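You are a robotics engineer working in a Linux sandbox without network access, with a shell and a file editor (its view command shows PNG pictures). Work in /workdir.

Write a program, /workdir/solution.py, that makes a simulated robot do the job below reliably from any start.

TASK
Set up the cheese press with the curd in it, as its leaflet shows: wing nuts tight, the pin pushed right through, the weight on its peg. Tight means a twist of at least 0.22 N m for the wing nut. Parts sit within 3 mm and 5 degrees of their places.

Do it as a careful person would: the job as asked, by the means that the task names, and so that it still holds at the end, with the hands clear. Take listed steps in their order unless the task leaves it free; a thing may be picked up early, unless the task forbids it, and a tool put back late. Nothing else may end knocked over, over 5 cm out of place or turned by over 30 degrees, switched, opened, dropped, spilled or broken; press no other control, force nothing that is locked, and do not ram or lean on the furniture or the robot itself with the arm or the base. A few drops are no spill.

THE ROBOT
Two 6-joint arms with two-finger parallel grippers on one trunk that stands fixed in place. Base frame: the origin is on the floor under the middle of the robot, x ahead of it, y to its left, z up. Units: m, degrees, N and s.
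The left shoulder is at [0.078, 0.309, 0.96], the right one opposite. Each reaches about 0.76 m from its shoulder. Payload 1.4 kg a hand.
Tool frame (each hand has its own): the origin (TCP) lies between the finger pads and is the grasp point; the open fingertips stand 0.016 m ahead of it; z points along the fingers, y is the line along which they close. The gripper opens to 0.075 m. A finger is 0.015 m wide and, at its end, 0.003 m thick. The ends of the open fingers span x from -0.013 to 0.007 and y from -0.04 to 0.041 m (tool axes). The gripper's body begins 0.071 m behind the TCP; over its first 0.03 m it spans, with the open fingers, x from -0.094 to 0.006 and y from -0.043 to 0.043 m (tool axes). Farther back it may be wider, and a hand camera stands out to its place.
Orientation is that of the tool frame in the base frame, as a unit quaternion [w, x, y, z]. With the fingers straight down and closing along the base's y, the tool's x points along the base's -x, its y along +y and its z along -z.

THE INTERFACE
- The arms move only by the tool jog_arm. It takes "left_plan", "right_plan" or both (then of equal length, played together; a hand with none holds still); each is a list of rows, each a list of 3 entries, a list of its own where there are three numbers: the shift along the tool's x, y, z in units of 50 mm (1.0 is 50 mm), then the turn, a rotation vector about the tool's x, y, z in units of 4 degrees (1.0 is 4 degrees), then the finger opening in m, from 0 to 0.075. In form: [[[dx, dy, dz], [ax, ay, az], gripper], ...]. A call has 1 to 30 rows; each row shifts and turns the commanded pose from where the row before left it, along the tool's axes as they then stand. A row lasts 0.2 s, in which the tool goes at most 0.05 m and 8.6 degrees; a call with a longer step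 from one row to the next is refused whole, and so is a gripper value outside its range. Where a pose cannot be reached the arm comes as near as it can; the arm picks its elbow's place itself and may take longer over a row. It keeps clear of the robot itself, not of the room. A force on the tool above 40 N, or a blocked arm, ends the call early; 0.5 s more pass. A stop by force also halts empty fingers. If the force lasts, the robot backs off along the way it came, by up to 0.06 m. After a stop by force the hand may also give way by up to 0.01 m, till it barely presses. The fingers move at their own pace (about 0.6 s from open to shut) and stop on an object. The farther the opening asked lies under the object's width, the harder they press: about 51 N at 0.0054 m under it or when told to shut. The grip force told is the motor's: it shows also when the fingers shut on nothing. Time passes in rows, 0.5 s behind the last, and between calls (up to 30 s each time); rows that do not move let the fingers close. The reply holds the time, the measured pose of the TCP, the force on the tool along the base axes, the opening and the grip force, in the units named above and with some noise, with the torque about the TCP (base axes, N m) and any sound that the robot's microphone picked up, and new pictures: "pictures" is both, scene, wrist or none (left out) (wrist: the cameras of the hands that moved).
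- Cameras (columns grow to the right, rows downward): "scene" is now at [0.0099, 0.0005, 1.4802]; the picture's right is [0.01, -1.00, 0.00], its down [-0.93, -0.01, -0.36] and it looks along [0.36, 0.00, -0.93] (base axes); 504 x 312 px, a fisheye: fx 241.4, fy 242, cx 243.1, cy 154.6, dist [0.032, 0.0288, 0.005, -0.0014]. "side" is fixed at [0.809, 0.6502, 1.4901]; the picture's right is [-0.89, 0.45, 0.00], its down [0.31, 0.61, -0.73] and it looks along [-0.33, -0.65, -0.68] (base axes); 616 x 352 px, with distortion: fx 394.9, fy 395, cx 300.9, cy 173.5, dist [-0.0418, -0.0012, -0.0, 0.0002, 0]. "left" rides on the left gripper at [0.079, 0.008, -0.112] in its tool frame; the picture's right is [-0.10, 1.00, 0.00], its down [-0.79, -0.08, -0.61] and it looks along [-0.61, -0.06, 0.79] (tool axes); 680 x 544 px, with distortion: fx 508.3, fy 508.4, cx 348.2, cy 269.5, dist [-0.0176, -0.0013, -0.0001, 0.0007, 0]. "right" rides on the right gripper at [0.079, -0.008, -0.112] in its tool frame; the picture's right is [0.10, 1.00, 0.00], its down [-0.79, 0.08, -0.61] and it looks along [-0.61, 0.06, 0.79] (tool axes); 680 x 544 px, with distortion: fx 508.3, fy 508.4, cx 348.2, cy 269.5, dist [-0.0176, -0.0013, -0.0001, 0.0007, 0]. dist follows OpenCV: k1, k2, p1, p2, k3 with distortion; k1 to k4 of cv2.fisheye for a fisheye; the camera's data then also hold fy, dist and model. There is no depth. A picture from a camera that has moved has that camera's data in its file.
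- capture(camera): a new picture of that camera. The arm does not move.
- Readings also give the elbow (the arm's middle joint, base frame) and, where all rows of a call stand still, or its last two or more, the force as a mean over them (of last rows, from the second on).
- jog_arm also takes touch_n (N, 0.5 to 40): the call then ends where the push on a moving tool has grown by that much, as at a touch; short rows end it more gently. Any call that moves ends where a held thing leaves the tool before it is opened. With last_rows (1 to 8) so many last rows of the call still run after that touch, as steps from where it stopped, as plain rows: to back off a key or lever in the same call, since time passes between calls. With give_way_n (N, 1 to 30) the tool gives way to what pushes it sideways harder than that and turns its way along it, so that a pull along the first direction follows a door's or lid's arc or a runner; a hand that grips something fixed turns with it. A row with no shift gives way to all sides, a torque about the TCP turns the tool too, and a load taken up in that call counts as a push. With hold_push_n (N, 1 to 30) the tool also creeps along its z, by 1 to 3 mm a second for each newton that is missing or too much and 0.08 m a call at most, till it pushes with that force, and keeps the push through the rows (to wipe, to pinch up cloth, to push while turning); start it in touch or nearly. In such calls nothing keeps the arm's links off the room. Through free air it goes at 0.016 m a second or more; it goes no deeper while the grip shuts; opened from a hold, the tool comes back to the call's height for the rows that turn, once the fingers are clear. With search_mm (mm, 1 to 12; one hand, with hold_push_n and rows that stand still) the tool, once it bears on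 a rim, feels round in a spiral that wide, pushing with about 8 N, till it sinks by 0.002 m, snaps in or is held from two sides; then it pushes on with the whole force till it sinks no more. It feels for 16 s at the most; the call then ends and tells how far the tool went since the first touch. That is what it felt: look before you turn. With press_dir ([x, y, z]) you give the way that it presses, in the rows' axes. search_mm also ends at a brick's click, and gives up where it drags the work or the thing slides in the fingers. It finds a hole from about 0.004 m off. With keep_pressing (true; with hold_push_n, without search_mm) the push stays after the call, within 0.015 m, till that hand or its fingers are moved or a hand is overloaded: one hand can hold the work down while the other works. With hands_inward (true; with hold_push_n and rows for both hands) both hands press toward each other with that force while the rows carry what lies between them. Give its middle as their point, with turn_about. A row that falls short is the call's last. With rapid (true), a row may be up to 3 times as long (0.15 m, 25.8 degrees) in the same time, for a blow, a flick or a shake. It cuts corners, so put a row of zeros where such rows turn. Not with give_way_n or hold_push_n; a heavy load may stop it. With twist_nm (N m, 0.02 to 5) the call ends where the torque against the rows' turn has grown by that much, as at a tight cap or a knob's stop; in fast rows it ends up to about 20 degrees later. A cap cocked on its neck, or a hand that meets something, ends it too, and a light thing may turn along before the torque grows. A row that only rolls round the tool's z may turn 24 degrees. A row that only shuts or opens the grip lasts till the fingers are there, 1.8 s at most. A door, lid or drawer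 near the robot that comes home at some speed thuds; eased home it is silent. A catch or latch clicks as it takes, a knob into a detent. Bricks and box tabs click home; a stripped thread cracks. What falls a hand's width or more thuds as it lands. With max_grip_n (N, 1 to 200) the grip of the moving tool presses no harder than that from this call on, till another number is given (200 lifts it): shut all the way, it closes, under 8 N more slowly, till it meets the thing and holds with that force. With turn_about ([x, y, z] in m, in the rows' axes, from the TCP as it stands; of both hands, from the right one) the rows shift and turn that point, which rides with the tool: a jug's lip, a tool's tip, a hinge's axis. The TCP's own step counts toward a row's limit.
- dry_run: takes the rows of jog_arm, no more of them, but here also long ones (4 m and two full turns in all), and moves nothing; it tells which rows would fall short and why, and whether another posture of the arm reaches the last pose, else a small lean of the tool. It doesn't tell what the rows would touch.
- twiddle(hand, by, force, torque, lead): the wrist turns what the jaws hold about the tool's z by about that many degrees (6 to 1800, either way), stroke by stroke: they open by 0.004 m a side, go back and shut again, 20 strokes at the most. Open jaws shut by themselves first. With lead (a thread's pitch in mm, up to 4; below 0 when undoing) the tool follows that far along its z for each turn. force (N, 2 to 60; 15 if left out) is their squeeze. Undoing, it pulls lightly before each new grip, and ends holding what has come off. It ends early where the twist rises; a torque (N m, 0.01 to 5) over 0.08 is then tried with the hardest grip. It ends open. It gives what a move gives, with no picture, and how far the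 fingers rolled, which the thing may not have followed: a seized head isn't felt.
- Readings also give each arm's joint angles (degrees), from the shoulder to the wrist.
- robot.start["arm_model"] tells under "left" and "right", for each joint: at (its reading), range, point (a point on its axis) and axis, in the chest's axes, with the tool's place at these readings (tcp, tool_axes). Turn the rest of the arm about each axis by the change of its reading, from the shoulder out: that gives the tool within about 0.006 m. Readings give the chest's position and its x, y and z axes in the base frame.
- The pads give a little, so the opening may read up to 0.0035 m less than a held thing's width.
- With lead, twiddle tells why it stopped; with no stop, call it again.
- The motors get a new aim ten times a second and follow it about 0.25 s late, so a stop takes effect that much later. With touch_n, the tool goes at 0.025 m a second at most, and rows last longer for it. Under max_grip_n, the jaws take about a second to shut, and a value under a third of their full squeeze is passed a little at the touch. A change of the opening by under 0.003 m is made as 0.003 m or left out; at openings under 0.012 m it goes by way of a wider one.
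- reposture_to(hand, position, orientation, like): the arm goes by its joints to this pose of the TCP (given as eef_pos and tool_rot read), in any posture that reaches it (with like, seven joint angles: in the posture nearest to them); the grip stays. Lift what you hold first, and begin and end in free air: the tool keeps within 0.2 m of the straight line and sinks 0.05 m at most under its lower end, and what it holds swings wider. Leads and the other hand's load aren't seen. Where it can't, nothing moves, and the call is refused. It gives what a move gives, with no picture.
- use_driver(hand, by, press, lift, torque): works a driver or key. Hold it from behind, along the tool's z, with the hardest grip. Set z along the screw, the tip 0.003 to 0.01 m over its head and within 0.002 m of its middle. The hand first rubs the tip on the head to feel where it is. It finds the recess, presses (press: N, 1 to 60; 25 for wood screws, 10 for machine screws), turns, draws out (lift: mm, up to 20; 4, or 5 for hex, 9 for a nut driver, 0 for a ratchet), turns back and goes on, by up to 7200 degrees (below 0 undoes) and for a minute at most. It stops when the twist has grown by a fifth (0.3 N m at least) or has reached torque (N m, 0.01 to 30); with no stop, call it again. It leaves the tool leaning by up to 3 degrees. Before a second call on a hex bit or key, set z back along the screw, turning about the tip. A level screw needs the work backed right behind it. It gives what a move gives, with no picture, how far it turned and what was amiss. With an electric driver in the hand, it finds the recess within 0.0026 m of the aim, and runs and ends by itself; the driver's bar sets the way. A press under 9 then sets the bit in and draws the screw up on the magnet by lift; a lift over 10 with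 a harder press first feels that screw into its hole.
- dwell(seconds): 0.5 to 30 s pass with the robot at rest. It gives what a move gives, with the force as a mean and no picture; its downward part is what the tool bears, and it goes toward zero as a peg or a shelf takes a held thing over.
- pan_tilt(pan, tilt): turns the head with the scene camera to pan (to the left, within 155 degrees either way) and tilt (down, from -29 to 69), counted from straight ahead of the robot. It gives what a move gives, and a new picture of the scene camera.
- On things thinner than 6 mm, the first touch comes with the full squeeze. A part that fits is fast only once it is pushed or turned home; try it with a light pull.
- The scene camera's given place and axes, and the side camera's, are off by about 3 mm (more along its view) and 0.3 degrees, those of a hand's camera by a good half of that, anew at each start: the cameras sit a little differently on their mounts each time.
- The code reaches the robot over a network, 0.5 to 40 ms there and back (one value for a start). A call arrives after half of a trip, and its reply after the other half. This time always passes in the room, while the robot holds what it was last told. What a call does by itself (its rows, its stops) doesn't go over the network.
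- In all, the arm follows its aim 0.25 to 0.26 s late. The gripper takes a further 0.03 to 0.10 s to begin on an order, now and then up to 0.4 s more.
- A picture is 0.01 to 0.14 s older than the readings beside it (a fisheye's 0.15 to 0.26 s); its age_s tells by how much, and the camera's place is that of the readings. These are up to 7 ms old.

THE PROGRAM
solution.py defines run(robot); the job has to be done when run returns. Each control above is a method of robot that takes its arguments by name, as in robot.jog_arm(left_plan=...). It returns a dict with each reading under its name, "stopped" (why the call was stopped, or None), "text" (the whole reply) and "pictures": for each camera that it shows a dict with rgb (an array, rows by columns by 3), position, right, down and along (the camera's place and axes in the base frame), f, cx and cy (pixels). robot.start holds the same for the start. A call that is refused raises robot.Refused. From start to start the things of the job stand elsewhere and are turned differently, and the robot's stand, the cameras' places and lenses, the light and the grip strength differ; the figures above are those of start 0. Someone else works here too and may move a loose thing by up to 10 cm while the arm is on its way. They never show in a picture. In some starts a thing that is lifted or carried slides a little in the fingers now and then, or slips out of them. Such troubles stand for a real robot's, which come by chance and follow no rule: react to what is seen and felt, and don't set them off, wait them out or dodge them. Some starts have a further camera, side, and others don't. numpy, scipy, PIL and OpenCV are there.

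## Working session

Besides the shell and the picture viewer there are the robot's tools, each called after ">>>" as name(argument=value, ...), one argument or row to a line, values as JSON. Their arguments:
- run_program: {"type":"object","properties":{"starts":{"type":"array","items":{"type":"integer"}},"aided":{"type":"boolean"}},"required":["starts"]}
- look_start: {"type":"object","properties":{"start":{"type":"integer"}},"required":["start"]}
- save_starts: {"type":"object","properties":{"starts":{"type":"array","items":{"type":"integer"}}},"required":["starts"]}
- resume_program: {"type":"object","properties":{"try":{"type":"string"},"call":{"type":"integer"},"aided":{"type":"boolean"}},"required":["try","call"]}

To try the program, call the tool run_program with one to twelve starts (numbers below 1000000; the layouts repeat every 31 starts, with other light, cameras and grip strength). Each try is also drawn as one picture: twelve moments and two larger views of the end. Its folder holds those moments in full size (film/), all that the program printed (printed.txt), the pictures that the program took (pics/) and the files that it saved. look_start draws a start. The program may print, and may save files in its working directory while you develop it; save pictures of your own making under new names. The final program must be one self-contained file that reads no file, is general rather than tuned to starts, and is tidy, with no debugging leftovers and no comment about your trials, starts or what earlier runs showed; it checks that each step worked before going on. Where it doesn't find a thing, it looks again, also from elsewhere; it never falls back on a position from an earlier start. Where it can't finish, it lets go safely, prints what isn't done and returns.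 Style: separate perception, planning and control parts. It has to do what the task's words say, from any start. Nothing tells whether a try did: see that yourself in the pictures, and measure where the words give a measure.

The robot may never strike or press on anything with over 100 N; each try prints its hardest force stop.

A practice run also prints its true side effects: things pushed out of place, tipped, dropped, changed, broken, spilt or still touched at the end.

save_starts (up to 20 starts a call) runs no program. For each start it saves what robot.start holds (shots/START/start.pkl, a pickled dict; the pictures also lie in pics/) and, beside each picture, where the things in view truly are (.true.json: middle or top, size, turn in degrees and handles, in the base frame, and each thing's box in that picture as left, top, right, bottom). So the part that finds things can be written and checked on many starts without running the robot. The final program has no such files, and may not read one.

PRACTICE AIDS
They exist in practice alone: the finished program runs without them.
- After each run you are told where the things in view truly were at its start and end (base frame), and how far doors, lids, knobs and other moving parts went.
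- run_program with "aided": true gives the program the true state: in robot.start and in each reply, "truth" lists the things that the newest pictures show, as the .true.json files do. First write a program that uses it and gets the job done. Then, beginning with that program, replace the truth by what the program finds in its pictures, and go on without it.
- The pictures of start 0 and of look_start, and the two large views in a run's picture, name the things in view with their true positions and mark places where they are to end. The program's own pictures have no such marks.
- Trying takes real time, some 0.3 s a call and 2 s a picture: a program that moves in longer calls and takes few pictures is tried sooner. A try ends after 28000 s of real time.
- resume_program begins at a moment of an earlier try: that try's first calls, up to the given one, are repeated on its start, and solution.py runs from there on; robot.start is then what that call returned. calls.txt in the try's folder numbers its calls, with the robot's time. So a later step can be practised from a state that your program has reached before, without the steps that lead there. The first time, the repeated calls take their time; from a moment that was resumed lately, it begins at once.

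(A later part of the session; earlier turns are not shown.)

```bash
cd /workdir; cat src/70_rig.py
```

```text
# ======================================================================================
# Control
# ======================================================================================

class Friction:
    """By how much each joint's command has to pass its aim: a droop, and a lead the way it is heading."""

    def __init__(self):
        self.value = np.array([[0, -0.2, -0.2, 0, 0, 0], [0.43, 1.1, 1.05, 0.8, 0.82, 0.88]]).T * DEG
        self.doubt = np.tile(np.diag([0.3, 0.2]) ** 2, (6, 1, 1))

    def wander(self, share):
        self.doubt += min(share, 1) * np.diag([0.2, 0.07]) ** 2

    def learn(self, heading, lag, noise):
        """Takes in what the joints that moved still lag behind; noise is in degrees."""
        self.wander(0.08)
        rows = np.c_[np.abs(heading), heading]
        spread = (self.doubt @ rows[..., None])[..., 0]
        gain = spread / (np.sum(spread * rows, axis=1) + noise ** 2)[:, None]
        self.value += gain * np.clip(lag, -1.5 * DEG, 1.5 * DEG)[:, None]
        self.doubt -= gain[:, :, None] * spread[:, None]

    def droop(self):
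        return self.value[:, 0]

    def lead(self):
        return self.value[:, 1].clip(0.15 * DEG, 2.2 * DEG)


class Stroke:
    """The last stretch to a pose of the tool.

    Friction lets a joint that hardly moves stop anywhere. So the hand turns a little while its foci
    go straight along the way: then every joint keeps moving, and the stroke ends alike each time.
    """

    LEAST = np.array([0.6, 1.4, 1.4, 1.1, 1.1, 1.1]) * DEG
    TURNS = grid(*[np.linspace(-4, 4, 13) * DEG] * 3)

    def __init__(self, chain, tool, way, foci, length):
        self.way, self.focus, self.length, self.turn = way, foci.mean(axis=0), length, self.TURNS
        last, first, farthest = (chain.solve(self.before(tool, length * count)) for count in range(3))
        aside = norm(np.cross(np.cross(self.TURNS[:, None], spin(tool, foci - self.focus)), way)).max(axis=1)
        moves = np.minimum(np.abs(last - first), np.sign(last - first) * (first - farthest))
        costs = (np.sum(np.clip(1 - moves / self.LEAST, 0, 1.3) ** 2, axis=1) + (aside / 0.003) ** 2
                 + (norm(self.TURNS) / (14 * DEG)) ** 2 + 9 * (chain.spare(farthest) < 2 * DEG))
        self.turn = self.TURNS[np.argmin(np.nan_to_num(costs, nan=np.inf))]

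    def before(self, tool, distance):
        """The tool's pose that far before the end."""
        return shift(-self.way * distance) @ turn(-self.turn * distance / self.length, carry(tool, self.focus)) @ tool


class Arm:
    """Turns wanted joint angles into rows.

    Friction keeps each joint behind its command, so the command leads by that much. A sway rocks the
    joints to and fro, which lets a part find its own way along a fit.
    """

    STIFFNESS = np.array([80, 80, 80, 10, 10, 10.0])
    ROCK = np.array([1, 1, -1, 1, 1, 1])

    def __init__(self, start, hand):
        self.hand, self.limb, self.friction = hand, Limb(start, hand), Friction()
        self.chain, self.reckoned = self.limb.chain, self.limb.reckoned
        self.heading, self.play = np.zeros(6), np.zeros(6)
        self.opening, self.burden, self.posture = WIDE_OPEN, 0, None
        self.note(start)
        self.rest_command()

    def note(self, reading):
        read = self.reckoned.solve(read_tool(reading, self.hand))
        told = np.array(reading[self.hand + "_joint angles"])[Chain.JOINTS] * DEG
        read = read if np.abs(read - told).max() < DEG else told
        last, self.gap = self.posture, reading[self.hand + "_finger_gap"]
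        self.posture = Posture(self.limb, read, self.play, self.gap)
        if last:
            self.posture.error.value = last.error.value * np.exp(-effort(last.read, read) / 1.5)
            self.friction.wander(effort(last.read, read))

    def rest_command(self):
        """After a stop the robot's command is where the arm stands."""
        self.command = self.posture.read.copy()
        self.command_pose = self.reckoned.tool(self.command)

    def joints(self):
        return self.posture.joints()

    def tool(self):
        return self.posture.pose()

    def reaching(self, tools):
        joints = self.chain.solve(tools)
        if np.min(self.chain.spare(joints)) < 0.5 * DEG:
            raise Trouble(f"the {self.hand} arm does not reach")
        return joints

    def line(self, first, last, step):
        """Postures a step apart on the hand's straight way from one pose to another."""
        length = max(norm((last - first)[:3, 3]), 0.1 * norm(rotation_vector(last @ inverse(first))))
        return self.reaching(between(first, last, np.linspace(0, 1, int(length / step) + 2)[1:]))

    def exerting(self, joints, force, at, torque=(0, 0, 0)):
        """The extra lead with which the arm exerts a force at a point, and a torque."""
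        return self.chain.screws(joints).T @ np.r_[force, np.cross(at, force) + torque] / self.STIFFNESS

    def command_for(self, joints, heading):
        """The command that brings the joints to these true angles, each heading this way or standing."""
        self.heading, self.play = heading, np.where(heading, heading, self.play)
        self.aim = joints - self.limb.bend(joints - self.joints() + self.posture.read, self.play) - self.posture.error.value
        return (self.aim + self.friction.droop() + self.friction.lead() * heading
                + self.exerting(joints, Z * self.burden, self.chain.tool(joints)[:3, 3]))

    def rows_to(self, command, least=1):
        """Rows from the present command to a new one."""
        command, count = command.clip(*(self.chain.limits + [0.01, -0.01]).T), least
        while True:
            poses = self.reckoned.tool(np.linspace(self.command, command, count + 1))
            poses[0] = self.command_pose
            steps = inverse(poses[:-1]) @ poses[1:]
            shifts, turns = steps[:, :3, 3], rotation_vector(steps)
            size = max(norm(shifts).max() / 0.048, norm(turns).max() / (8.3 * DEG))
            if size <= 1:
                break
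            count = max(count + 1, int(count * size))
        self.command, self.command_pose = command, poses[-1]
        return [[(s / 0.05).tolist(), (t / (4 * DEG)).tolist(), self.opening] for s, t in zip(shifts, turns)]

    def glide_rows(self, path, extras=None):
        """Rows through true joint angles; extras are added to the lead."""
        rows, reached = [], self.joints()
        for joints, extra in zip(path, np.zeros(len(path)) if extras is None else extras):
            moving = np.abs(joints - reached) > 0.08 * DEG
            rows += self.rows_to(self.command_for(joints, np.sign(joints - reached) * moving) + extra)
            reached = np.where(moving, joints, reached)
        return rows + self.still(1)

    def stroke_rows(self, first, last):
        """Rows that bring the joints to rest at one posture and then, all together, to another."""
        heading = np.sign(last - first)
        rows = self.glide_rows([first]) + self.rows_to(self.command_for(first, heading))
        return rows + self.rows_to(self.command_for(last, heading), 3) + self.still(2)

    def sway_rows(self, path, sizes, extra=0):
        """Rows that rock about each posture of the path in turn, by so many times the lead."""
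        rows, self.play = [], np.zeros(6)
        for beat, (joints, size) in enumerate(zip(path, sizes)):
            rock = (-1) ** beat * size * self.ROCK * self.friction.lead()
            rows += self.rows_to(self.command_for(joints, np.zeros(6)) + extra + rock) + self.still(1)
        return rows + self.rows_to(self.command_for(path[-1], np.zeros(6)) + extra)

    def scrub_rows(self, joints, heading, focus, way, push, sideways):
        """Rows that keep pushing along the way while a sideways force of these sizes goes round."""
        across = unit(np.cross(way, Z if abs(way[2]) < 0.7 else X))
        forces = push * way + sideways[:, None] * (rotation(way * np.arange(len(sideways))[:, None] * 60 * DEG) @ across)
        command = self.command_for(joints, heading * [0, 1, 1, 0, 0, 0])
        return [row for force in forces for row in self.rows_to(command + self.exerting(joints, force, focus))]

    def learn(self, noise):
        """To be called after a move through free air."""
        self.friction.learn(self.heading, self.aim - self.posture.read, noise)

    def still(self, count):
        return [[[0, 0, 0], [0, 0, 0], self.opening]] * count


class Rig:
    """The robot's calls, with the latest readings kept in the arms."""

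    def __init__(self, robot):
        self.robot, self.reading = robot, robot.start
        self.arms = {hand: Arm(robot.start, hand) for hand in HANDS}
        self.lenses = {hand: Lens(robot.start["pictures"][hand]) for hand in HANDS}

    def postures(self):
        return {hand: arm.posture for hand, arm in self.arms.items()}

    def note(self, reading):
        self.reading = reading
        for arm in self.arms.values():
            arm.note(reading)

    def send(self, arm, rows, may_stop=False, **options):
        """Plays the rows; False if the robot ended them early."""
        for first in range(0, len(rows), 30):
            self.note(self.robot.jog_arm(**{arm.hand + "_plan": rows[first:first + 30]}, pictures="none", **options))
            if self.reading["stopped"] or "out of reach" in self.reading["text"]:
                arm.rest_command()
                if not may_stop:
                    raise Trouble(f"the {arm.hand} arm stopped: {self.reading['stopped'] or 'out of reach'}")
                return False
        return True

    def travel(self, arm, stops):
        """A long move through free air, which slows down at its end."""
        last = stops[-2] if len(stops) > 1 else arm.joints()
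        ease = min(0.5, 0.04 / (effort(last, stops[-1]) + 1e-9))
        self.send(arm, arm.glide_rows([*stops[:-1], stops[-1] + (last - stops[-1]) * ease, stops[-1]]))
        arm.learn(0.5)

    def glide(self, arm, tool, step=0.008):
        """A straight move of the hand."""
        self.send(arm, arm.glide_rows(arm.line(arm.tool(), tool, step)) + arm.still(1))

    def advance(self, arm, vector, step=0.005):
        self.glide(arm, shift(vector) @ arm.tool(), step)

    def stroke(self, arm, stroke, tool, short=0):
        """Makes the stroke to a pose, or rehearses it in free air, ending this far short of the pose."""
        ends = arm.reaching(np.array([stroke.before(tool, short + stroke.length), stroke.before(tool, short)]))
        self.send(arm, arm.stroke_rows(*ends))
        if short:
            arm.learn(0.1)

    def sway(self, arm, first, last, step=0.003, size=1.2):
        """A straight move that gives way to a light touch."""
        path = arm.line(first, last, step)
        self.send(arm, arm.sway_rows([*path, *path[[-1] * 3]], [size] * len(path) + [1, 0.8, 0.5]))

    def scrub(self, arm, tool, focus, way, push=2.5):
        """Rubs a part round on the rim that it has met, so that it slips into the fit."""
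        self.send(arm, arm.scrub_rows(arm.reaching(tool), arm.heading, carry(tool, focus), way, push,
                                      np.linspace(0.9, 1.3, 12)))

    def wind(self, arm, start, axis, angles, **limit):
        """Turns the hand clockwise from a pose about an axis, following a thread; False if it is stopped."""
        centre, way = axis[:3, 3], -axis[:3, 2]
        turns = way * np.reshape(angles, (-1, 1))
        path = arm.reaching(shift(turns * PITCH * MM / (2 * np.pi)) @ turn(turns, centre) @ start)
        return self.send(arm, arm.glide_rows(path, [arm.exerting(q, way, centre) for q in path]), True, **limit)

    def twist(self, arm):
        """The torque about the vertical that resists a clockwise turn."""
        return self.reading[arm.hand + "_wrist_torque"][2]

    def grip(self, arm, opening, force=None):
        arm.opening = opening
        self.send(arm, arm.still(3), **({"max_grip_n": force} if force else {}))

    def relax(self, arm):
        """Stops pressing on what the hand touches."""
        self.send(arm, arm.rows_to(arm.command_for(arm.joints(), np.zeros(6))))

    def look(self, hand):
        picture = self.robot.capture(camera=hand)["pictures"][hand]
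        return View(picture, self.arms[hand].limb.camera, self.postures())

    def look_from_head(self, pan=0, tilt=62):
        self.note(self.robot.pan_tilt(pan=pan, tilt=tilt))
        self.note(self.robot.dwell(seconds=0.5))
        picture = self.robot.capture(camera="scene")["pictures"]["scene"]
        return View(picture, Frame(read_camera(picture), spread_of(4, 0.35)), self.postures())
```

```bash
cd /workdir; cat src/80_hands.py
```

```text
class Hands:
    """What the two hands can do with the things of a scene."""

    PARK = np.array([-22, 4, 98, 75, 90, 0]) * DEG

    def __init__(self, robot):
        self.rig = Rig(robot)
        self.arms = self.rig.arms
        self.scene = Scene({hand: arm.limb for hand, arm in self.arms.items()})

    def space(self, arm, **options):
        return Space(self.scene, arm.hand, self.rig.postures(), **options)

    def move(self, arm, joints, close=()):
        """Goes round what is in the way."""
        probes = hand_probes(max(arm.gap, arm.opening), self.scene.held(arm.hand))
        stops = self.space(arm, close=[*close, *self.nearby(arm, probes)]).route(arm.joints(), joints, probes)
        if stops is None:
            raise Trouble(f"the {arm.hand} arm finds no free way")
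        self.rig.travel(arm, stops)

    def nearby(self, arm, probes):
        points = carry(arm.tool(), probes)
        return [thing for thing in self.scene.things if thing.parent not in HANDS
                and thing.shape.distance(carry(inverse(thing.pose()), points)).min() < 0.01]

    def park(self, *arms):
        for arm in arms or self.arms.values():
            if effort(arm.joints(), self.PARK) > 0.15:
                self.move(arm, self.PARK)

    # ---- Looking ----

    def look_round(self, count):
        """Pictures of the whole table from both hands, taken from above whatever may stand on it."""
        scene, views = self.scene, []
        cells = np.pad(scene.cells(0.03), ((0, 0), (0, 1)), constant_values=TABLE_TOP + 0.02)
        middle = np.mean([board.middle()[1] for board in scene.all("board")])
        for hand, arm in self.arms.items():
            own = cells[((cells[:, 1] - middle) * arm.limb.side > -0.12) & (cells[:, 0] < 0.77)]
            for joints in survey_postures(self.space(arm), self.rig.lenses[hand], own, arm.joints(), count, scene.rng):
                self.move(arm, joints)
                views.append(self.rig.look(hand))
            self.park(arm)
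        return views

    def watch(self, arm, points, eyes, distances, later=(), screens=()):
        """Takes the hand's camera to where it shows the points, across the way in which the eyes look."""
        postures = self.rig.postures()
        screens = [*screens, *postures[other_than(arm.hand)].bodies()]
        for joints in viewpoints(self.space(arm, later=later), self.rig.lenses[arm.hand], points, screens, eyes,
                                 self.scene.rng, distances)[:10]:
            if self.space(arm).route(arm.joints(), joints, hand_probes(WIDE_OPEN)):
                try:
                    self.move(arm, joints)
                    return True
                except Trouble:
                    self.park(arm)
        return False

    def inspect(self, thing, radius):
        """Looks for a thing from two or three sides, within a radius of where it was."""
        middle, views = thing.middle(), []
        arm = min(self.arms.values(), key=lambda arm: norm(arm.chain.foot - middle))
        self.park(self.arms[other_than(arm.hand)])
        arm.opening = WIDE_OPEN
        points = np.vstack([carry(thing.pose(), at_most(thing.shape.sparse, 24)[0]),
                            middle + grid(*[both(radius / 2)] * 2, [0])])
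        screens = [(t.shape, t.pose()) for t in self.scene.things if t is not thing and t.kind != "board"]
        far = 0.2 + 0.6 * (radius + thing.shape.reach)
        for count in range(3):
            if self.watch(arm, points, [view.pose()[:3, 3] for view in views], (far, far + 0.1), screens=screens):
                views.append(self.rig.look(arm.hand))
            if count and views and self.scene.locate(thing, views, radius):
                return True
        return False

    # ---- Taking and letting go ----

    def reach_for(self, arm, thing, take):
        """Brings the open fingers round a thing; False if it is no longer where it was."""
        def tool():
            return thing.pose() @ take.take

        def seen():
            views = [self.rig.look(arm.hand)]
            self.scene.follow(views, [thing.parent, thing] if thing.parent else [thing])
            return self.scene.fit(thing, views) > 0.45 or self.scene.catch(thing, views) > 0.33

        def miss(short):
            return norm(carry(arm.tool(), stroke.focus) - carry(stroke.before(tool(), short), stroke.focus))

        if not self.scene.held(other_than(arm.hand)):
            self.park(self.arms[other_than(arm.hand)])
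        arm.opening = take.pinch.opening
        self.move(arm, arm.reaching(tool() @ shift(-Z * BACK)), [thing])
        if not seen():
            return False
        thing.recentre()
        stroke = Stroke(arm.chain, tool(), tool()[:3, 2], grid([0], both(arm.opening / 2), [FINGERTIP]), 0.028)
        for allowed in np.linspace(2, 3.5, 6) * MM:
            self.rig.stroke(arm, stroke, tool(), stroke.length)
            if not seen():
                return False
            if miss(stroke.length) < allowed + MM:
                self.rig.stroke(arm, stroke, tool())
                if not seen() or miss(0) < allowed:
                    return True
                self.rig.glide(arm, stroke.before(tool(), BACK))
        raise Trouble(f"the fingers do not get round the {thing.kind}")

    def pick(self, thing, take):
        """Takes a thing and lifts it; False if it is no longer where it was."""
        arm = self.arms[take.hand]
        if not self.reach_for(arm, thing, take):
            return False
        tool = arm.tool()
        self.rig.grip(arm, 0, SQUEEZE.get(thing.kind, 25))
        take.attach(thing, tool, arm.gap)
        arm.burden = BURDEN.get(thing.kind, 0)
        self.rig.advance(arm, Z * BACK, 0.008)
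        if self.scene.catch(thing, [self.rig.look(arm.hand)], [thing]) < 0.3:
            raise Trouble(f"the {thing.kind} is not in the hand as it should be")
        return True

    def let_go(self, arm):
        """Eases the grip, opens the fingers a little and draws them back."""
        width, arm.burden = arm.gap, 0
        self.rig.relax(arm)
        for spare in (0.003, 0.006, 0.009, 0.016) if width > 0.04 else (0.016,):
            self.rig.grip(arm, min(WIDE_OPEN, width + spare))
        self.rig.advance(arm, -0.035 * arm.tool()[:3, 2], 0.007)

    def put_down(self, arm, stage):
        thing = self.scene.held(arm.hand)
        costs = stage.table(self.space(arm), inverse(thing.local())[None], arm.gap)[0]
        pose = stage.poses[np.argmin(costs)]
        tool = shift(-Z * 0.002) @ pose @ inverse(thing.local())
        self.move(arm, arm.reaching(shift(Z * 0.035) @ tool), [thing])
        stroke = Stroke(arm.chain, tool, -Z, carry(thing.local(), thing.shape.middle)[None], 0.016)
        self.rig.stroke(arm, stroke, tool, stroke.length)
        self.scene.follow([self.rig.look(arm.hand)], [thing])
        self.rig.stroke(arm, stroke, shift(-Z * 0.002) @ pose @ inverse(thing.local()))
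        thing.assume(pose, FREE)
        self.let_go(arm)

    # ---- Fitting parts ----

    def present(self, arm, seat):
        """Brings the held part in front of its seat, and the other hand's camera to see it there."""
        scene, thing, watcher = self.scene, self.scene.held(arm.hand), self.arms[other_than(arm.hand)]
        docking = Docking(self.space(arm, close=scene.press()), thing, scene.all(seat.host)[0], seat, arm.gap)
        self.move(arm, arm.reaching(docking.tool(seat.depth + 0.025)), scene.press())
        self.measure(docking, [arm.hand], 14)
        self.rig.glide(arm, docking.tool(seat.depth + 0.015))
        later = arm.chain.solve(np.array([docking.tool(docking.drop), docking.tool(docking.drop) @ shift(-Z * 0.035)]))
        screens = [(t.shape, t.pose(self.rig.postures())) for t in scene.press() + [thing]]
        eye = arm.limb.camera.pose(self.rig.postures())[:3, 3]
        watcher.opening = WIDE_OPEN
        if self.watch(watcher, docking.sights(scene.press()), [eye], (0.22, 0.48), np.nan_to_num(later), screens):
            docking.eyes = HANDS
        self.measure(docking, docking.eyes, 14)
        return docking

    def measure(self, docking, hands=None, reach=8):
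        """Looks how the held part stands to its seat."""
        scene, thing = self.scene, docking.thing
        views, things = [self.rig.look(hand) for hand in hands or docking.eyes], scene.press() + [thing]
        scene.follow(views, [*scene.all("base"), thing], things, (reach, reach // 2))
        for doubted in (*scene.all("base"), thing):
            if scene.fit(doubted, views) < 0.4 and scene.catch(doubted, views, things) < 0.22:
                raise Trouble(f"the {doubted.kind} is not where it should be")
        scene.follow(views, things, things, (3, 3))
        return docking.errors(self.rig.postures())

    def enter(self, arm, docking):
        """Lines the part up in front of its fit and makes the stroke that brings it in."""
        seat = docking.seat
        inside = max(seat.depth - seat.entry, docking.drop - 0.5 * MM)
        stroke = Stroke(arm.chain, docking.tool(inside), -docking.way(), carry(docking.thing.local(), seat.foci),
                        seat.entry + 0.011)
        self.rig.stroke(arm, stroke, docking.tool(inside), seat.entry + 0.011)
        self.measure(docking)
        for allowed in np.linspace(1, 1.8, 4) * MM:
            self.rig.stroke(arm, stroke, docking.tool(inside), seat.entry + 0.007)
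            if self.measure(docking)[1] < allowed:
                break
        self.rig.stroke(arm, stroke, docking.tool(inside))
        if seat.snug:
            self.rig.scrub(arm, docking.tool(inside), stroke.focus, stroke.way)

    def sink(self, arm, docking):
        """Works the part along its fit for as long as it goes; tells its lift and how far it is aside."""
        last, (lift, aside, _) = docking.seat.depth + 0.5 * MM, self.measure(docking)
        while docking.drop + 0.0015 < lift < last - MM and aside < 0.003:
            self.rig.sway(arm, docking.tool(lift), docking.tool(max(docking.drop - 0.003, lift - self.bite(docking, lift))),
                          0.004)
            last, (lift, aside, _) = lift, self.measure(docking)
        return lift, aside

    @staticmethod
    def bite(docking, lift):
        """How far a part is pushed at once: only a little till it is surely in its fit."""
        return 0.06 if lift < docking.seat.depth - 0.004 else 0.007

    def insert(self, arm, docking):
        """Brings the part in, as far as it is to go before it is let go."""
        depth, end = docking.seat.depth, docking.drop
        for allowed in np.linspace(1.8, 3, 10) * MM:
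            self.enter(arm, docking)
            lift, aside = self.sink(arm, docking)
            if lift < end + np.clip((depth - end) / 5, 0.002, 0.006) and aside < allowed:
                return
            self.rig.advance(arm, docking.way() * (depth + 0.012 - lift))
        raise Trouble(f"the {docking.thing.kind} does not go into its place")

    def leave(self, arm, docking):
        """Lets go of a part in its seat."""
        docking.settle(self.rig.postures())
        self.let_go(arm)

    def screw(self, nut, take, angle):
        """One stroke on a nut; True once it is down on the bridge and tight."""
        arm, rig = self.arms[take.hand], self.rig
        if not self.reach_for(arm, nut, take):
            raise Trouble("the nut is not on its rod")
        rig.grip(arm, 0, 15)
        start, gap = arm.tool(), nut.local()[2, 3] - BRIDGE_TOP * MM
        axis = pose_of(nut.parent.pose()[:3, :3], nut.pose()[:3, 3])
        step = (7.4 if gap > MM else 3.5) * DEG
        tight = False
        if not rig.wind(arm, start, axis, np.linspace(0, angle, int(angle / step) + 2)[1:], twist_nm=0.2):
            tight = gap < 2 * MM and self.firm(arm, axis)
        turned = -rotation_vector(arm.tool() @ inverse(start))[2]
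        turned = (turned + np.pi / 2) % (2 * np.pi) - np.pi / 2
        nut.assume(nut.local() @ shift(-Z * turned * PITCH * MM / (2 * np.pi)) @ turn(-Z * turned), ON_THREAD, nut.parent)
        self.scene.follow([rig.look(arm.hand)], [nut.parent, nut])
        self.let_go(arm)
        return tight

    def firm(self, arm, axis):
        """Goes on turning in small steps; True once the twist is well beyond what is asked for."""
        self.rig.grip(arm, 0, 200)
        start = arm.tool()
        for angle in np.arange(2, 20, 1.5) * DEG:
            if not self.rig.wind(arm, start, axis, angle):
                break
            if self.rig.twist(arm) > FIRM_TWIST:
                return True
        return False

    def drag(self, base, take, way):
        arm = self.arms[take.hand]
        if not self.reach_for(arm, base, take):
            return
        self.rig.grip(arm, 0, SQUEEZE["base"])
        path = arm.line(arm.tool(), shift(way) @ arm.tool(), 0.008)
        extras = [arm.exerting(joints, 5 * unit(way), arm.chain.tool(joints)[:3, 3]) for joints in path]
        self.rig.send(arm, arm.glide_rows(path, extras) + arm.still(1))
        self.let_go(arm)
```

```bash
cd /workdir; cat src/52_moves.py
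```

```text
class Pinch:
    """A way to take a part, in millimetres: where, along which line the fingers close, how wide it
    is there, and how far the fingertips pass that place. The hand may come from any side of that
    line. A skewed pinch comes turned about the part's length, and rolls the part straight."""

    def __init__(self, point, closing, width, bite, cost=0, margin=9, skew=0, exact=True):
        self.point, self.width, self.cost, self.exact = np.array(point) * MM, width * MM, cost, exact
        self.opening = min(WIDE_OPEN, (width + 2 * margin) * MM)
        self.closing = unit(closing)
        first = unit(np.cross(closing, X if abs(closing[2]) else Z))
        ways = rotation(self.closing * np.arange(0, 360, 15)[:, None] * DEG) @ first
        axes = np.array([np.c_[np.cross(y, z), y, z] for y in both(self.closing) for z in ways])
        self.holds = pose_of(axes, self.point + axes[..., 2] * (bite * MM - FINGERTIP))
        self.takes = turn(X * skew * DEG, self.point) @ self.holds


def skewed(point, closing, width, bite):
    return [Pinch(point, closing, width, bite, 3 + abs(skew) / 10, 9, skew, False) for skew in (-38, -20, 20, 38)]


PINCHES = {
    "base": [Pinch((0, 0, z), Y, 8, 13, z / 12, 12) for z in (60, 80, 95, 110)],
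    "dish": [Pinch((48.7, 0, 13), X, 3, 6, margin=6)],
    "mould": [Pinch((0, 0, 38), Y, 67, 10), Pinch((31.7, 0, 44), X, 4, 8, 4)],
    "curd": [Pinch((0, 0, 32), Y, 54, 5), Pinch((0, 0, 20), Y, 54, 8, 4, exact=False)],
    "follower": [Pinch((0, 0, 21), Y, 28, 6), Pinch((0, 0, 7), Y, 58, 4, 4, 7, exact=False)],
    "pillar": [Pinch((0, 0, 72), Y, 26, 9), Pinch((0, 0, 55), Y, 26, 8, 1, 6)],
    "bridge": [Pinch((x, 0, 10), Y, 38, 6, abs(x + 5) / 30) for x in (-45, -5, 25)]
    + [Pinch((PIVOT[0], 0, 48), Y, 31, 10, 1), Pinch((10, 0, 8), Z, 16, 8, 2, exact=False)]
    + [Pinch((PIVOT[0], y, 48), X, 22, 8, 2) for y in both(11.5)],
    "nut": [Pinch((0, 0, 7), rotation(Z * yaw * DEG) @ Y, 17, 4.5, abs(yaw) / 20) for yaw in (0, -25, 25)]
    + [Pinch((0, 0, 13), X, 37, 5, 4, exact=False), Pinch((0, 0, 5.5), Z, 11, 5, 3, 6, exact=False)],
    "plunger": [Pinch((0, 0, 51), Y, 22, 6.5), Pinch((0, 0, 51), Y, 22, 5, 1.5, 5)],
    "lever": [Pinch((x, 0, 13), Y, 14, 8, abs(x - 10) / 40) for x in (-30, 10, 50)]
    + [Pinch((x, 0, 11), Z, 22, 4.5, 2, exact=False) for x in (-40, 0, 40)]
    + [Pinch((LEVER_PEG, 0, 31), X, 8, 6, 4, exact=False)]
    + skewed((0, 0, 14), Y, 14, 5) + skewed((0, 0, 11), Z, 22, 2),
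    "pin": [Pinch((0, 0, 10), Y, 16, 5.5), Pinch((0, 0, 10), X, 18.6, 5.5, 0.5)],
    "weight": [Pinch((0, 0, 16), Y, 44, 9), Pinch((0, 0, 16), Y, 44, 8, 1.5, 5)],
}
SQUEEZE = {"base": 20, "mould": 13, "curd": 4.8, "weight": 45}
BURDEN = {"weight": 3.2, "curd": 0.9, "dish": 1, "bridge": 1, "mould": 0.6, "lever": 0.5}
BACK = 0.045
FIRM_TWIST = 0.46
ON_THREAD = spread_of([0.3, 0.3, 1], [0.5, 0.5, 12])


class Seat:
    """Where a part belongs on another, in millimetres.

    The part comes from the way and is this deep in its fit when it sits; one stroke takes it in by its
    entry. A snug fit has none, and is felt for. The foci are what has to meet the fit. A drop is a
    height from which the part may be let go.
    """

    def __init__(self, kind, host, place, depth, entry=0, foci=((0, 0, 0),), way=Z, drops=(0,)):
        self.kind, self.host, self.way, self.depth = kind, host, way, depth * MM
        self.snug, self.entry = not entry, (entry or 0.7) * MM
        self.pose = pose_of(rotation(align(Z, way)), np.array(place) * MM)
        self.foci, self.drops = np.array(foci) * MM, np.array(drops) * MM
        self.turns = symmetries("dish" if kind in ROUND + ("nut", "pin") else kind)
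        self.thing = None


def seats():
    """The leaflet's steps in their order."""
    bridge, nut, lever = BRIDGE_TOP - 16, BRIDGE_TOP + THREAD, np.subtract(PIVOT, LEVER_HOLE)
    return [Seat("dish", "base", (PRESS_AXIS, 0, DECK), 7, 7.5),
            Seat("mould", "dish", (0, 0, 4), 4, 4.5),
            Seat("curd", "mould", (0, 0, 3), 49, 27, drops=(22, 26, 30)),
            Seat("follower", "mould", (0, 0, 43), 9, 9.5),
            *[Seat("pillar", "base", (x, 0, DECK), ROD_TOP - DECK) for x in RODS],
            Seat("bridge", "base", (PRESS_AXIS, 0, bridge), ROD_TOP - bridge, foci=grid(both(ROD_SPAN), [0], [0])),
            *[Seat("nut", "base", (x, 0, nut), ROD_TOP - nut) for x in RODS],
            Seat("plunger", "bridge", (0, 0, -19), 35),
            Seat("lever", "bridge", (lever[0], 0, lever[1]), 22, foci=[(LEVER_HOLE[0], 0, 0)]),
            Seat("pin", "bridge", (PIVOT[0], -15.5, PIVOT[1]), 37, foci=[(0, 0, -37)], way=-Y),
            Seat("weight", "lever", (LEVER_PEG, 0, 22), 16)]


def tool_costs(space, stations, gap):
    """How awkward each run of tool poses is; infinite where it is out of reach or blocked.

    The first two poses of a run are checked for room, with the fingers this far apart.
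    """
    costs = np.full(stations.shape[:-3], np.inf)
    index = np.nonzero(stations[..., 0, 2, 2] < 0.15)
    joints = space.chain.solve(stations[index])
    spare = space.chain.spare(joints).min(axis=1)
    radius = norm((stations[index][:, 0, :3, 3] - space.chain.foot)[:, :2])
    keep = (spare > 3 * DEG) & (radius > 0.2) & (np.abs(joints[:, 0, 0]) < 85 * DEG)
    index, joints, spare = tuple(i[keep] for i in index), joints[keep], spare[keep]
    room = space.room(joints[:, 0], hand_probes(gap))
    room[room > 3 * MM] = np.minimum(room[room > 3 * MM], space.room(joints[room > 3 * MM, 1], hand_probes(gap)))
    tilt = angle_between(stations[index][:, 0, :3, 2], -Z)
    costs[index] = (np.interp(spare / DEG, [3, 10, 25], [4, 1, 0]) + (tilt / (50 * DEG)) ** 2
                    + ((joints[:, 0, 4] - 90 * DEG) / (45 * DEG)) ** 2 + (joints[:, 0, 5] / (140 * DEG)) ** 2
                    + np.where(room > 3 * MM, np.interp(room / MM, [3, 7, 15], [5, 2, 0]), np.inf))
    return costs


def pick_costs(space, poses, takes, opening):
    """A table by take and by pose of the part."""
    tools = poses @ takes[:, None]
    return tool_costs(space, np.stack([tools, tools @ shift(-Z * BACK), shift(Z * BACK) @ tools], axis=2), opening)


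def place_costs(space, goals, holds, width, stroke):
    """A table by hold and by goal; the part comes in over the stroke."""
    tools = goals @ holds[:, None]
    stations = np.stack([tools, shift(stroke) @ tools, tools @ shift(-Z * 0.035)], axis=2)
    return tool_costs(space, stations, min(WIDE_OPEN, width + 0.01))


class Goal:
    """The poses in which a part may be put down, what each costs, and the stroke that leads there."""

    def __init__(self, poses, stroke, costs=0, exact=False):
        self.poses, self.stroke, self.costs, self.exact = poses, stroke, costs, exact

    def table(self, space, holds, width):
        return place_costs(space, self.poses, holds, width, self.stroke) + self.costs


def goal_of(seat, host_pose):
    way = spin(host_pose, seat.way)
    poses = shift(way * seat.drops[:, None])[:, None] @ host_pose @ seat.pose @ seat.turns
    return Goal(poses.reshape(-1, 4, 4), way * (seat.depth + 0.015 - seat.drops[0]),
                np.repeat(seat.drops / 0.008, len(seat.turns)), exact=True)


class Docking:
    """A held part on its way into its seat; its lift is how far it still has to go."""

    def __init__(self, space, thing, host, seat, width):
        self.thing, self.host, self.seat = thing, host, seat
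        goal = goal_of(seat, host.pose())
        costs = goal.table(space, inverse(thing.local())[None], width)[0]
        if costs.min() == np.inf:
            raise Trouble(f"the {thing.kind} does not reach its place as it is held")
        drop, turned = divmod(np.argmin(costs), len(seat.turns))
        self.home, self.drop, self.eyes = seat.pose @ seat.turns[turned], seat.drops[drop], [thing.parent]

    def way(self):
        """The direction out of the seat."""
        return spin(self.host.pose(), self.seat.way)

    def pose(self, lift):
        return self.host.pose() @ shift(self.seat.way * lift) @ self.home

    def tool(self, lift):
        return self.pose(lift) @ inverse(self.thing.local())

    def errors(self, postures):
        """The part's lift, how far it is off to the side, and its tilt."""
        pose = inverse(self.host.pose()) @ self.thing.pose(postures)
        offsets = carry(pose, self.seat.foci) - carry(self.home, self.seat.foci)
        lifts = offsets @ self.seat.way
        return lifts.mean(), norm(offsets - np.outer(lifts, self.seat.way)).max(), angle_between(pose[:3, 2], self.home[:3, 2])

    def settle(self, postures):
        """The part is let go: it stays where it is held, but straight and down on its seat."""
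        offset = carry(inverse(self.host.pose()) @ self.thing.pose(postures), self.seat.foci).mean(axis=0)
        offset -= carry(self.home, self.seat.foci).mean(axis=0)
        offset -= self.seat.way * (offset @ self.seat.way)
        spread = ON_THREAD if self.thing.kind == "nut" else spread_of([1.2, 1.2, 0.7], 0.7)
        self.thing.assume(shift(offset * 0.5) @ self.home, spread, self.host)

    def sights(self, others):
        """Places just off the part and off the others, where they are about to meet."""
        bodies = [[(self.thing.shape, self.pose(self.seat.depth))], [(t.shape, t.pose()) for t in others]]
        found = []
        for own, facing in (bodies, bodies[::-1]):
            points = np.vstack([carry(pose, shape.skin[:, 0] + 0.003 * shape.skin[:, 1]) for shape, pose in own])
            foci = carry(self.pose(self.seat.depth), self.seat.foci)
            gaps = np.min([shape.distance(carry(inverse(pose), points)) for shape, pose in facing], axis=0)
            found.append(points[np.argsort(gaps + 0.3 * norm(points[:, None] - foci).min(axis=1))[:80:2]])
        return np.vstack(found)


class Take:
    """A hand's pinch on a part: the tool's pose in the part's axes as it comes, and as it holds."""

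    def __init__(self, cost, hand=None, pinch=None, take=None, hold=None):
        self.cost, self.hand, self.pinch, self.take, self.hold = cost, hand, pinch, take, hold

    def attach(self, thing, tool, gap):
        """The fingers have shut on the part: they centre it, turn it to their pads, and squash the curd."""
        pose = inverse(tool) @ thing.pose()
        pose = turn(align(spin(pose @ self.hold, Y), Y), carry(pose, self.take[:3, 3])) @ pose
        pose = shift(-Y * carry(pose, self.hold[:3, 3])[1]) @ pose
        if thing.kind == "curd":
            pose = pose @ turn(align(Y, self.hold[:3, 1]))
        thing.assume(pose, spread_of([2.5, 1, 2.5], [1.5, 5, 2]), self.hand, inverse(pose)[:3, 3])
        thing.shape = squashed_curd(gap) if thing.kind == "curd" else thing.shape


class Mover:
    """Chooses the hand and the pinch that bring a part to a goal, by way of the table if need be."""

    def __init__(self, scene, postures, thing):
        self.scene, self.postures, self.thing, self.kind = scene, postures, thing, thing.kind
        self.turns, self.placings = symmetries(thing.kind), {}

    def placing(self, hand, pinch, goal):
        """The cost of the best way to the goal for each hold."""
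        if (hand, pinch, goal) not in self.placings:
            space = Space(self.scene, hand, self.postures, [self.thing], self.scene.press())
            costs = goal.table(space, pinch.holds, pinch.width).min(axis=1)
            if self.kind == "nut" and goal.exact:
                costs += np.where(pinch.holds[:, 2, 2] < -0.95, 8 * abs(1 + pinch.holds[:, 2, 2]) ** 0.5, np.inf)
            self.placings[hand, pinch, goal] = costs
        return self.placings[hand, pinch, goal]

    def take(self, pose, goal, hands=HANDS):
        """The best take of the part at a pose that brings it to the goal."""
        best, stand_in = Take(np.inf), Thing(self.kind, pose, FREE)
        for hand in hands:
            space = Space(self.scene, hand, self.postures, [self.thing], [stand_in])
            space.bodies.append((stand_in.shape, pose, space.nearer))
            if norm((stand_in.middle() - space.chain.foot)[:2]) > 0.72 + stand_in.shape.reach:
                continue
            for pinch in PINCHES[self.kind]:
                if pinch.cost >= best.cost or goal.exact and not pinch.exact:
                    continue
                placing = pinch.cost + self.placing(hand, pinch, goal)
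                worth = np.flatnonzero(placing < best.cost)
                costs = pick_costs(space, pose @ self.turns, pinch.takes[worth], pinch.opening) + placing[worth, None]
                if costs.size and costs.min() < best.cost:
                    row, column = np.unravel_index(np.argmin(costs), costs.shape)
                    best = Take(costs.min(), hand, pinch, *(self.turns[column] @ tools[worth[row]]
                                                            for tools in (pinch.takes, pinch.holds)))
        return best

    def stages(self, count, keep_clear=()):
        """Goals on free and level places, within easy reach."""
        scene, shape, rng = self.scene, self.thing.shape, self.scene.rng
        space, found = Space(scene, "left", self.postures, [self.thing, *scene.all("board")]), []
        space.bodies += [(*body, 1) for body in keep_clear]
        rests = [resting(self.kind, down) for down in RESTS[self.kind][:1 + (self.kind in ("plunger", "pillar"))]]
        for place in rng.permutation(scene.cells(0.02)):
            reach = min(norm(place - limb.chain.foot[:2]) for limb in scene.limbs.values())
            pose = shift([*place, scene.ground(place[None])[0]]) @ turn(Z * rng.uniform(0, 2 * np.pi))
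            pose = pose @ rests[rng.integers(len(rests))]
            points = carry(pose, shape.sparse)
            rim = (points[:, None, :2] + grid(*[both(0.012)] * 2)).reshape(-1, 2)
            if 0.27 < reach < 0.47 and rim[:, 0].min() > scene.table.near + 0.03 and np.ptp(scene.ground(rim)) == 0:
                points[:, 2] = np.maximum(points[:, 2], TABLE_TOP + 0.03)
                if space.distance(points).min() > 0.029 and scene.ground(rim)[0] < TABLE_TOP + 0.02:
                    found.append(Goal(pose @ self.turns[::3 if self.kind in ROUND else 1], Z * 0.03))
            if len(found) == count:
                break
        return found

    def plan(self, goal):
        """The first take, and the stage to which it goes if it cannot go straight to the goal."""
        pose = self.thing.pose()
        best, cost = (self.take(pose, goal), None), np.inf
        if best[0].cost < 11:
            return best
        cost = best[0].cost
        for number, stage in enumerate(self.stages(40)):
            if number > 8 and cost < 25:
                break
            first = self.take(pose, stage)
            total = first.cost + 3 + (min(self.take(stage.poses[0], goal).cost, 40) if first.cost < cost else 0)
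            if total < cost:
                best, cost = (first, stage), total
        if not best[0].hand:
            raise Trouble(f"no hand can take the {self.kind}")
        return best


class Turning:
    """Half turns of a nut on its rod: the hand, its hold, and the nut's yaw on the base at which they end."""

    YAWS = -np.arange(24) * 15 * DEG

    def __init__(self, scene, postures, base_pose, seat, nut=None):
        self.cost, self.pinch = np.inf, PINCHES["nut"][0]
        holds = self.pinch.holds[(self.pinch.holds[:, 2, 2] < -0.8) & (self.pinch.holds[:, 1, 1] > 0)]
        tools = base_pose @ seat.pose @ turn(Z * self.YAWS[:, None]) @ holds[:, None]
        stations = np.stack([tools, tools @ shift(-Z * BACK)], axis=2)
        for hand in HANDS:
            costs = tool_costs(Space(scene, hand, postures, [nut], scene.press()), stations, self.pinch.opening)
            arcs = np.max([np.roll(costs, steps, axis=1) for steps in range(13)], axis=0)
            if arcs.min() < self.cost:
                row, column = np.unravel_index(np.argmin(arcs), arcs.shape)
                self.cost, self.hand, self.hold, self.end = arcs.min(), hand, holds[row], self.YAWS[column]

    def take(self, nut):
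        """The take that begins the next stroke, and the angle from there to the stroke's end."""
        yaw = np.arctan2(*nut.local()[1::-1, 0]) - self.end
        angle = (yaw - 20 * DEG) % np.pi + 20 * DEG
        hold = turn(Z * (min(angle, np.pi) - yaw)) @ self.hold
        return Take(self.cost, self.hand, self.pinch, hold, hold), min(angle, np.pi)


def rod_tops(base):
    return carry(base, np.array([(x, 0, ROD_TOP) for x in RODS]) * MM)


class Drag:
    """Pulls at a rod that bring the base to where the hands can turn the nuts."""

    GYRATION = 0.13

    def __init__(self, scene, base):
        self.scene, self.base = scene, base
        rim = base.shape.edges[:, 0]
        self.rim = thinned(rim[rim[:, 2] < MM], 0.015) + Z * 0.006
        self.feet = np.array([limb.chain.foot[:2] for limb in scene.limbs.values()])

    def costs(self, poses):
        """How poorly the base stands at each pose: its rods out of reach, its weight near the edge."""
        reach = norm(rod_tops(poses)[..., None, :2] - self.feet).min(axis=-1)
        loads = carry(poses, np.array([(0, 0, 0), (0.06, 0, 0), (PRESS_AXIS * MM - 0.02, 0, 0)]))[..., 0].min(axis=-1)
        return (np.sum(np.maximum(reach - 0.42, 0) ** 2, axis=-1) / 0.03 ** 2
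                + (np.maximum(self.scene.table.near + 0.06 - loads, 0) / 0.012) ** 2)

    def gaps(self, poses, things):
        points = carry(poses, self.rim)
        gaps = [t.shape.distance(carry(inverse(t.pose()), points + Z * up)) for t in things for up in (0, 0.014)]
        return np.min(gaps + [self.scene.room_distance(points + Z * 0.03)], axis=(0, -1))

    def pulls(self, pose, things):
        """For both rods and many directions: rod, shift and the base's pose after each step of the pull."""
        rods, angles = grid(np.array(RODS) * MM, np.arange(0, 360, 12) * DEG).T
        ways, poses = np.c_[np.cos(angles), np.sin(angles), 0 * rods], np.tile(pose, (len(rods), 1, 1))
        least, step, found = min(0.008, self.gaps(pose, things) - 0.5 * MM), 0.01, []
        for count in range(1, 25):
            arms = np.cross(Z, poses[:, :3, 0] * rods[:, None])
            swing = np.sum(arms * ways, axis=1) * step / (self.GYRATION ** 2 + rods ** 2)
            poses = shift(ways * step - arms * swing[:, None]) @ turn(Z * swing[:, None], poses[:, :3, 3]) @ poses
            free = (self.gaps(poses, things) > least) & (poses[:, 0, 3] > self.scene.table.near + 0.04)
            rods, ways, poses = rods[free], ways[free], poses[free]
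            found += [(rod, way * step * count, after) for rod, way, after in zip(rods, ways, poses) if count > 1]
            if not free.any():
                break
        return found

    def grasp(self, postures, rod, way, after):
        """The best take of a rod for a pull."""
        best, about = Take(np.inf), shift(X * rod) @ symmetries("dish")
        for hand, pinch in itertools.product(HANDS, PINCHES["base"]):
            spaces = [Space(self.scene, hand, postures, without, [self.base]) for without in ([], [self.base])]
            spaces[1].bodies.append((self.base.shape, after, spaces[1].nearer))
            costs = pinch.cost + pick_costs(spaces[0], self.base.pose() @ about, pinch.takes, pinch.opening)
            rows, columns = np.nonzero(costs < min(best.cost, 30))
            takes = about[columns] @ pinch.takes[rows]
            costs = costs[rows, columns] + pick_costs(spaces[1], (shift(way) @ self.base.pose())[None], takes,
                                                      pinch.opening)[:, 0]
            if costs.size and costs.min() < best.cost:
                best = Take(costs.min(), hand, pinch, *[takes[np.argmin(costs)]] * 2)
        return best

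    def plan(self, things):
        """Pulls worth making, the best first, looking one pull ahead."""
        now, pulls = self.costs(self.base.pose()), self.pulls(self.base.pose(), things)
        if now < 1 or not pulls:
            return []
        costs = self.costs(np.array([after for *_, after in pulls])) + [3 * norm(way) for _, way, _ in pulls]
        if costs.min() > 1.5:
            for i in {*np.argsort(costs)[:6], *self.scene.rng.permutation(len(pulls))[:14]}:
                ahead = [after for *_, after in self.pulls(pulls[i][2], things)] + [pulls[i][2]]
                costs[i] = min(costs[i], self.costs(np.array(ahead)).min() + 1 + 0.02 * costs[i])
        return [pulls[i] for i in np.argsort(costs)[:30] if costs[i] < now - 0.5]
```

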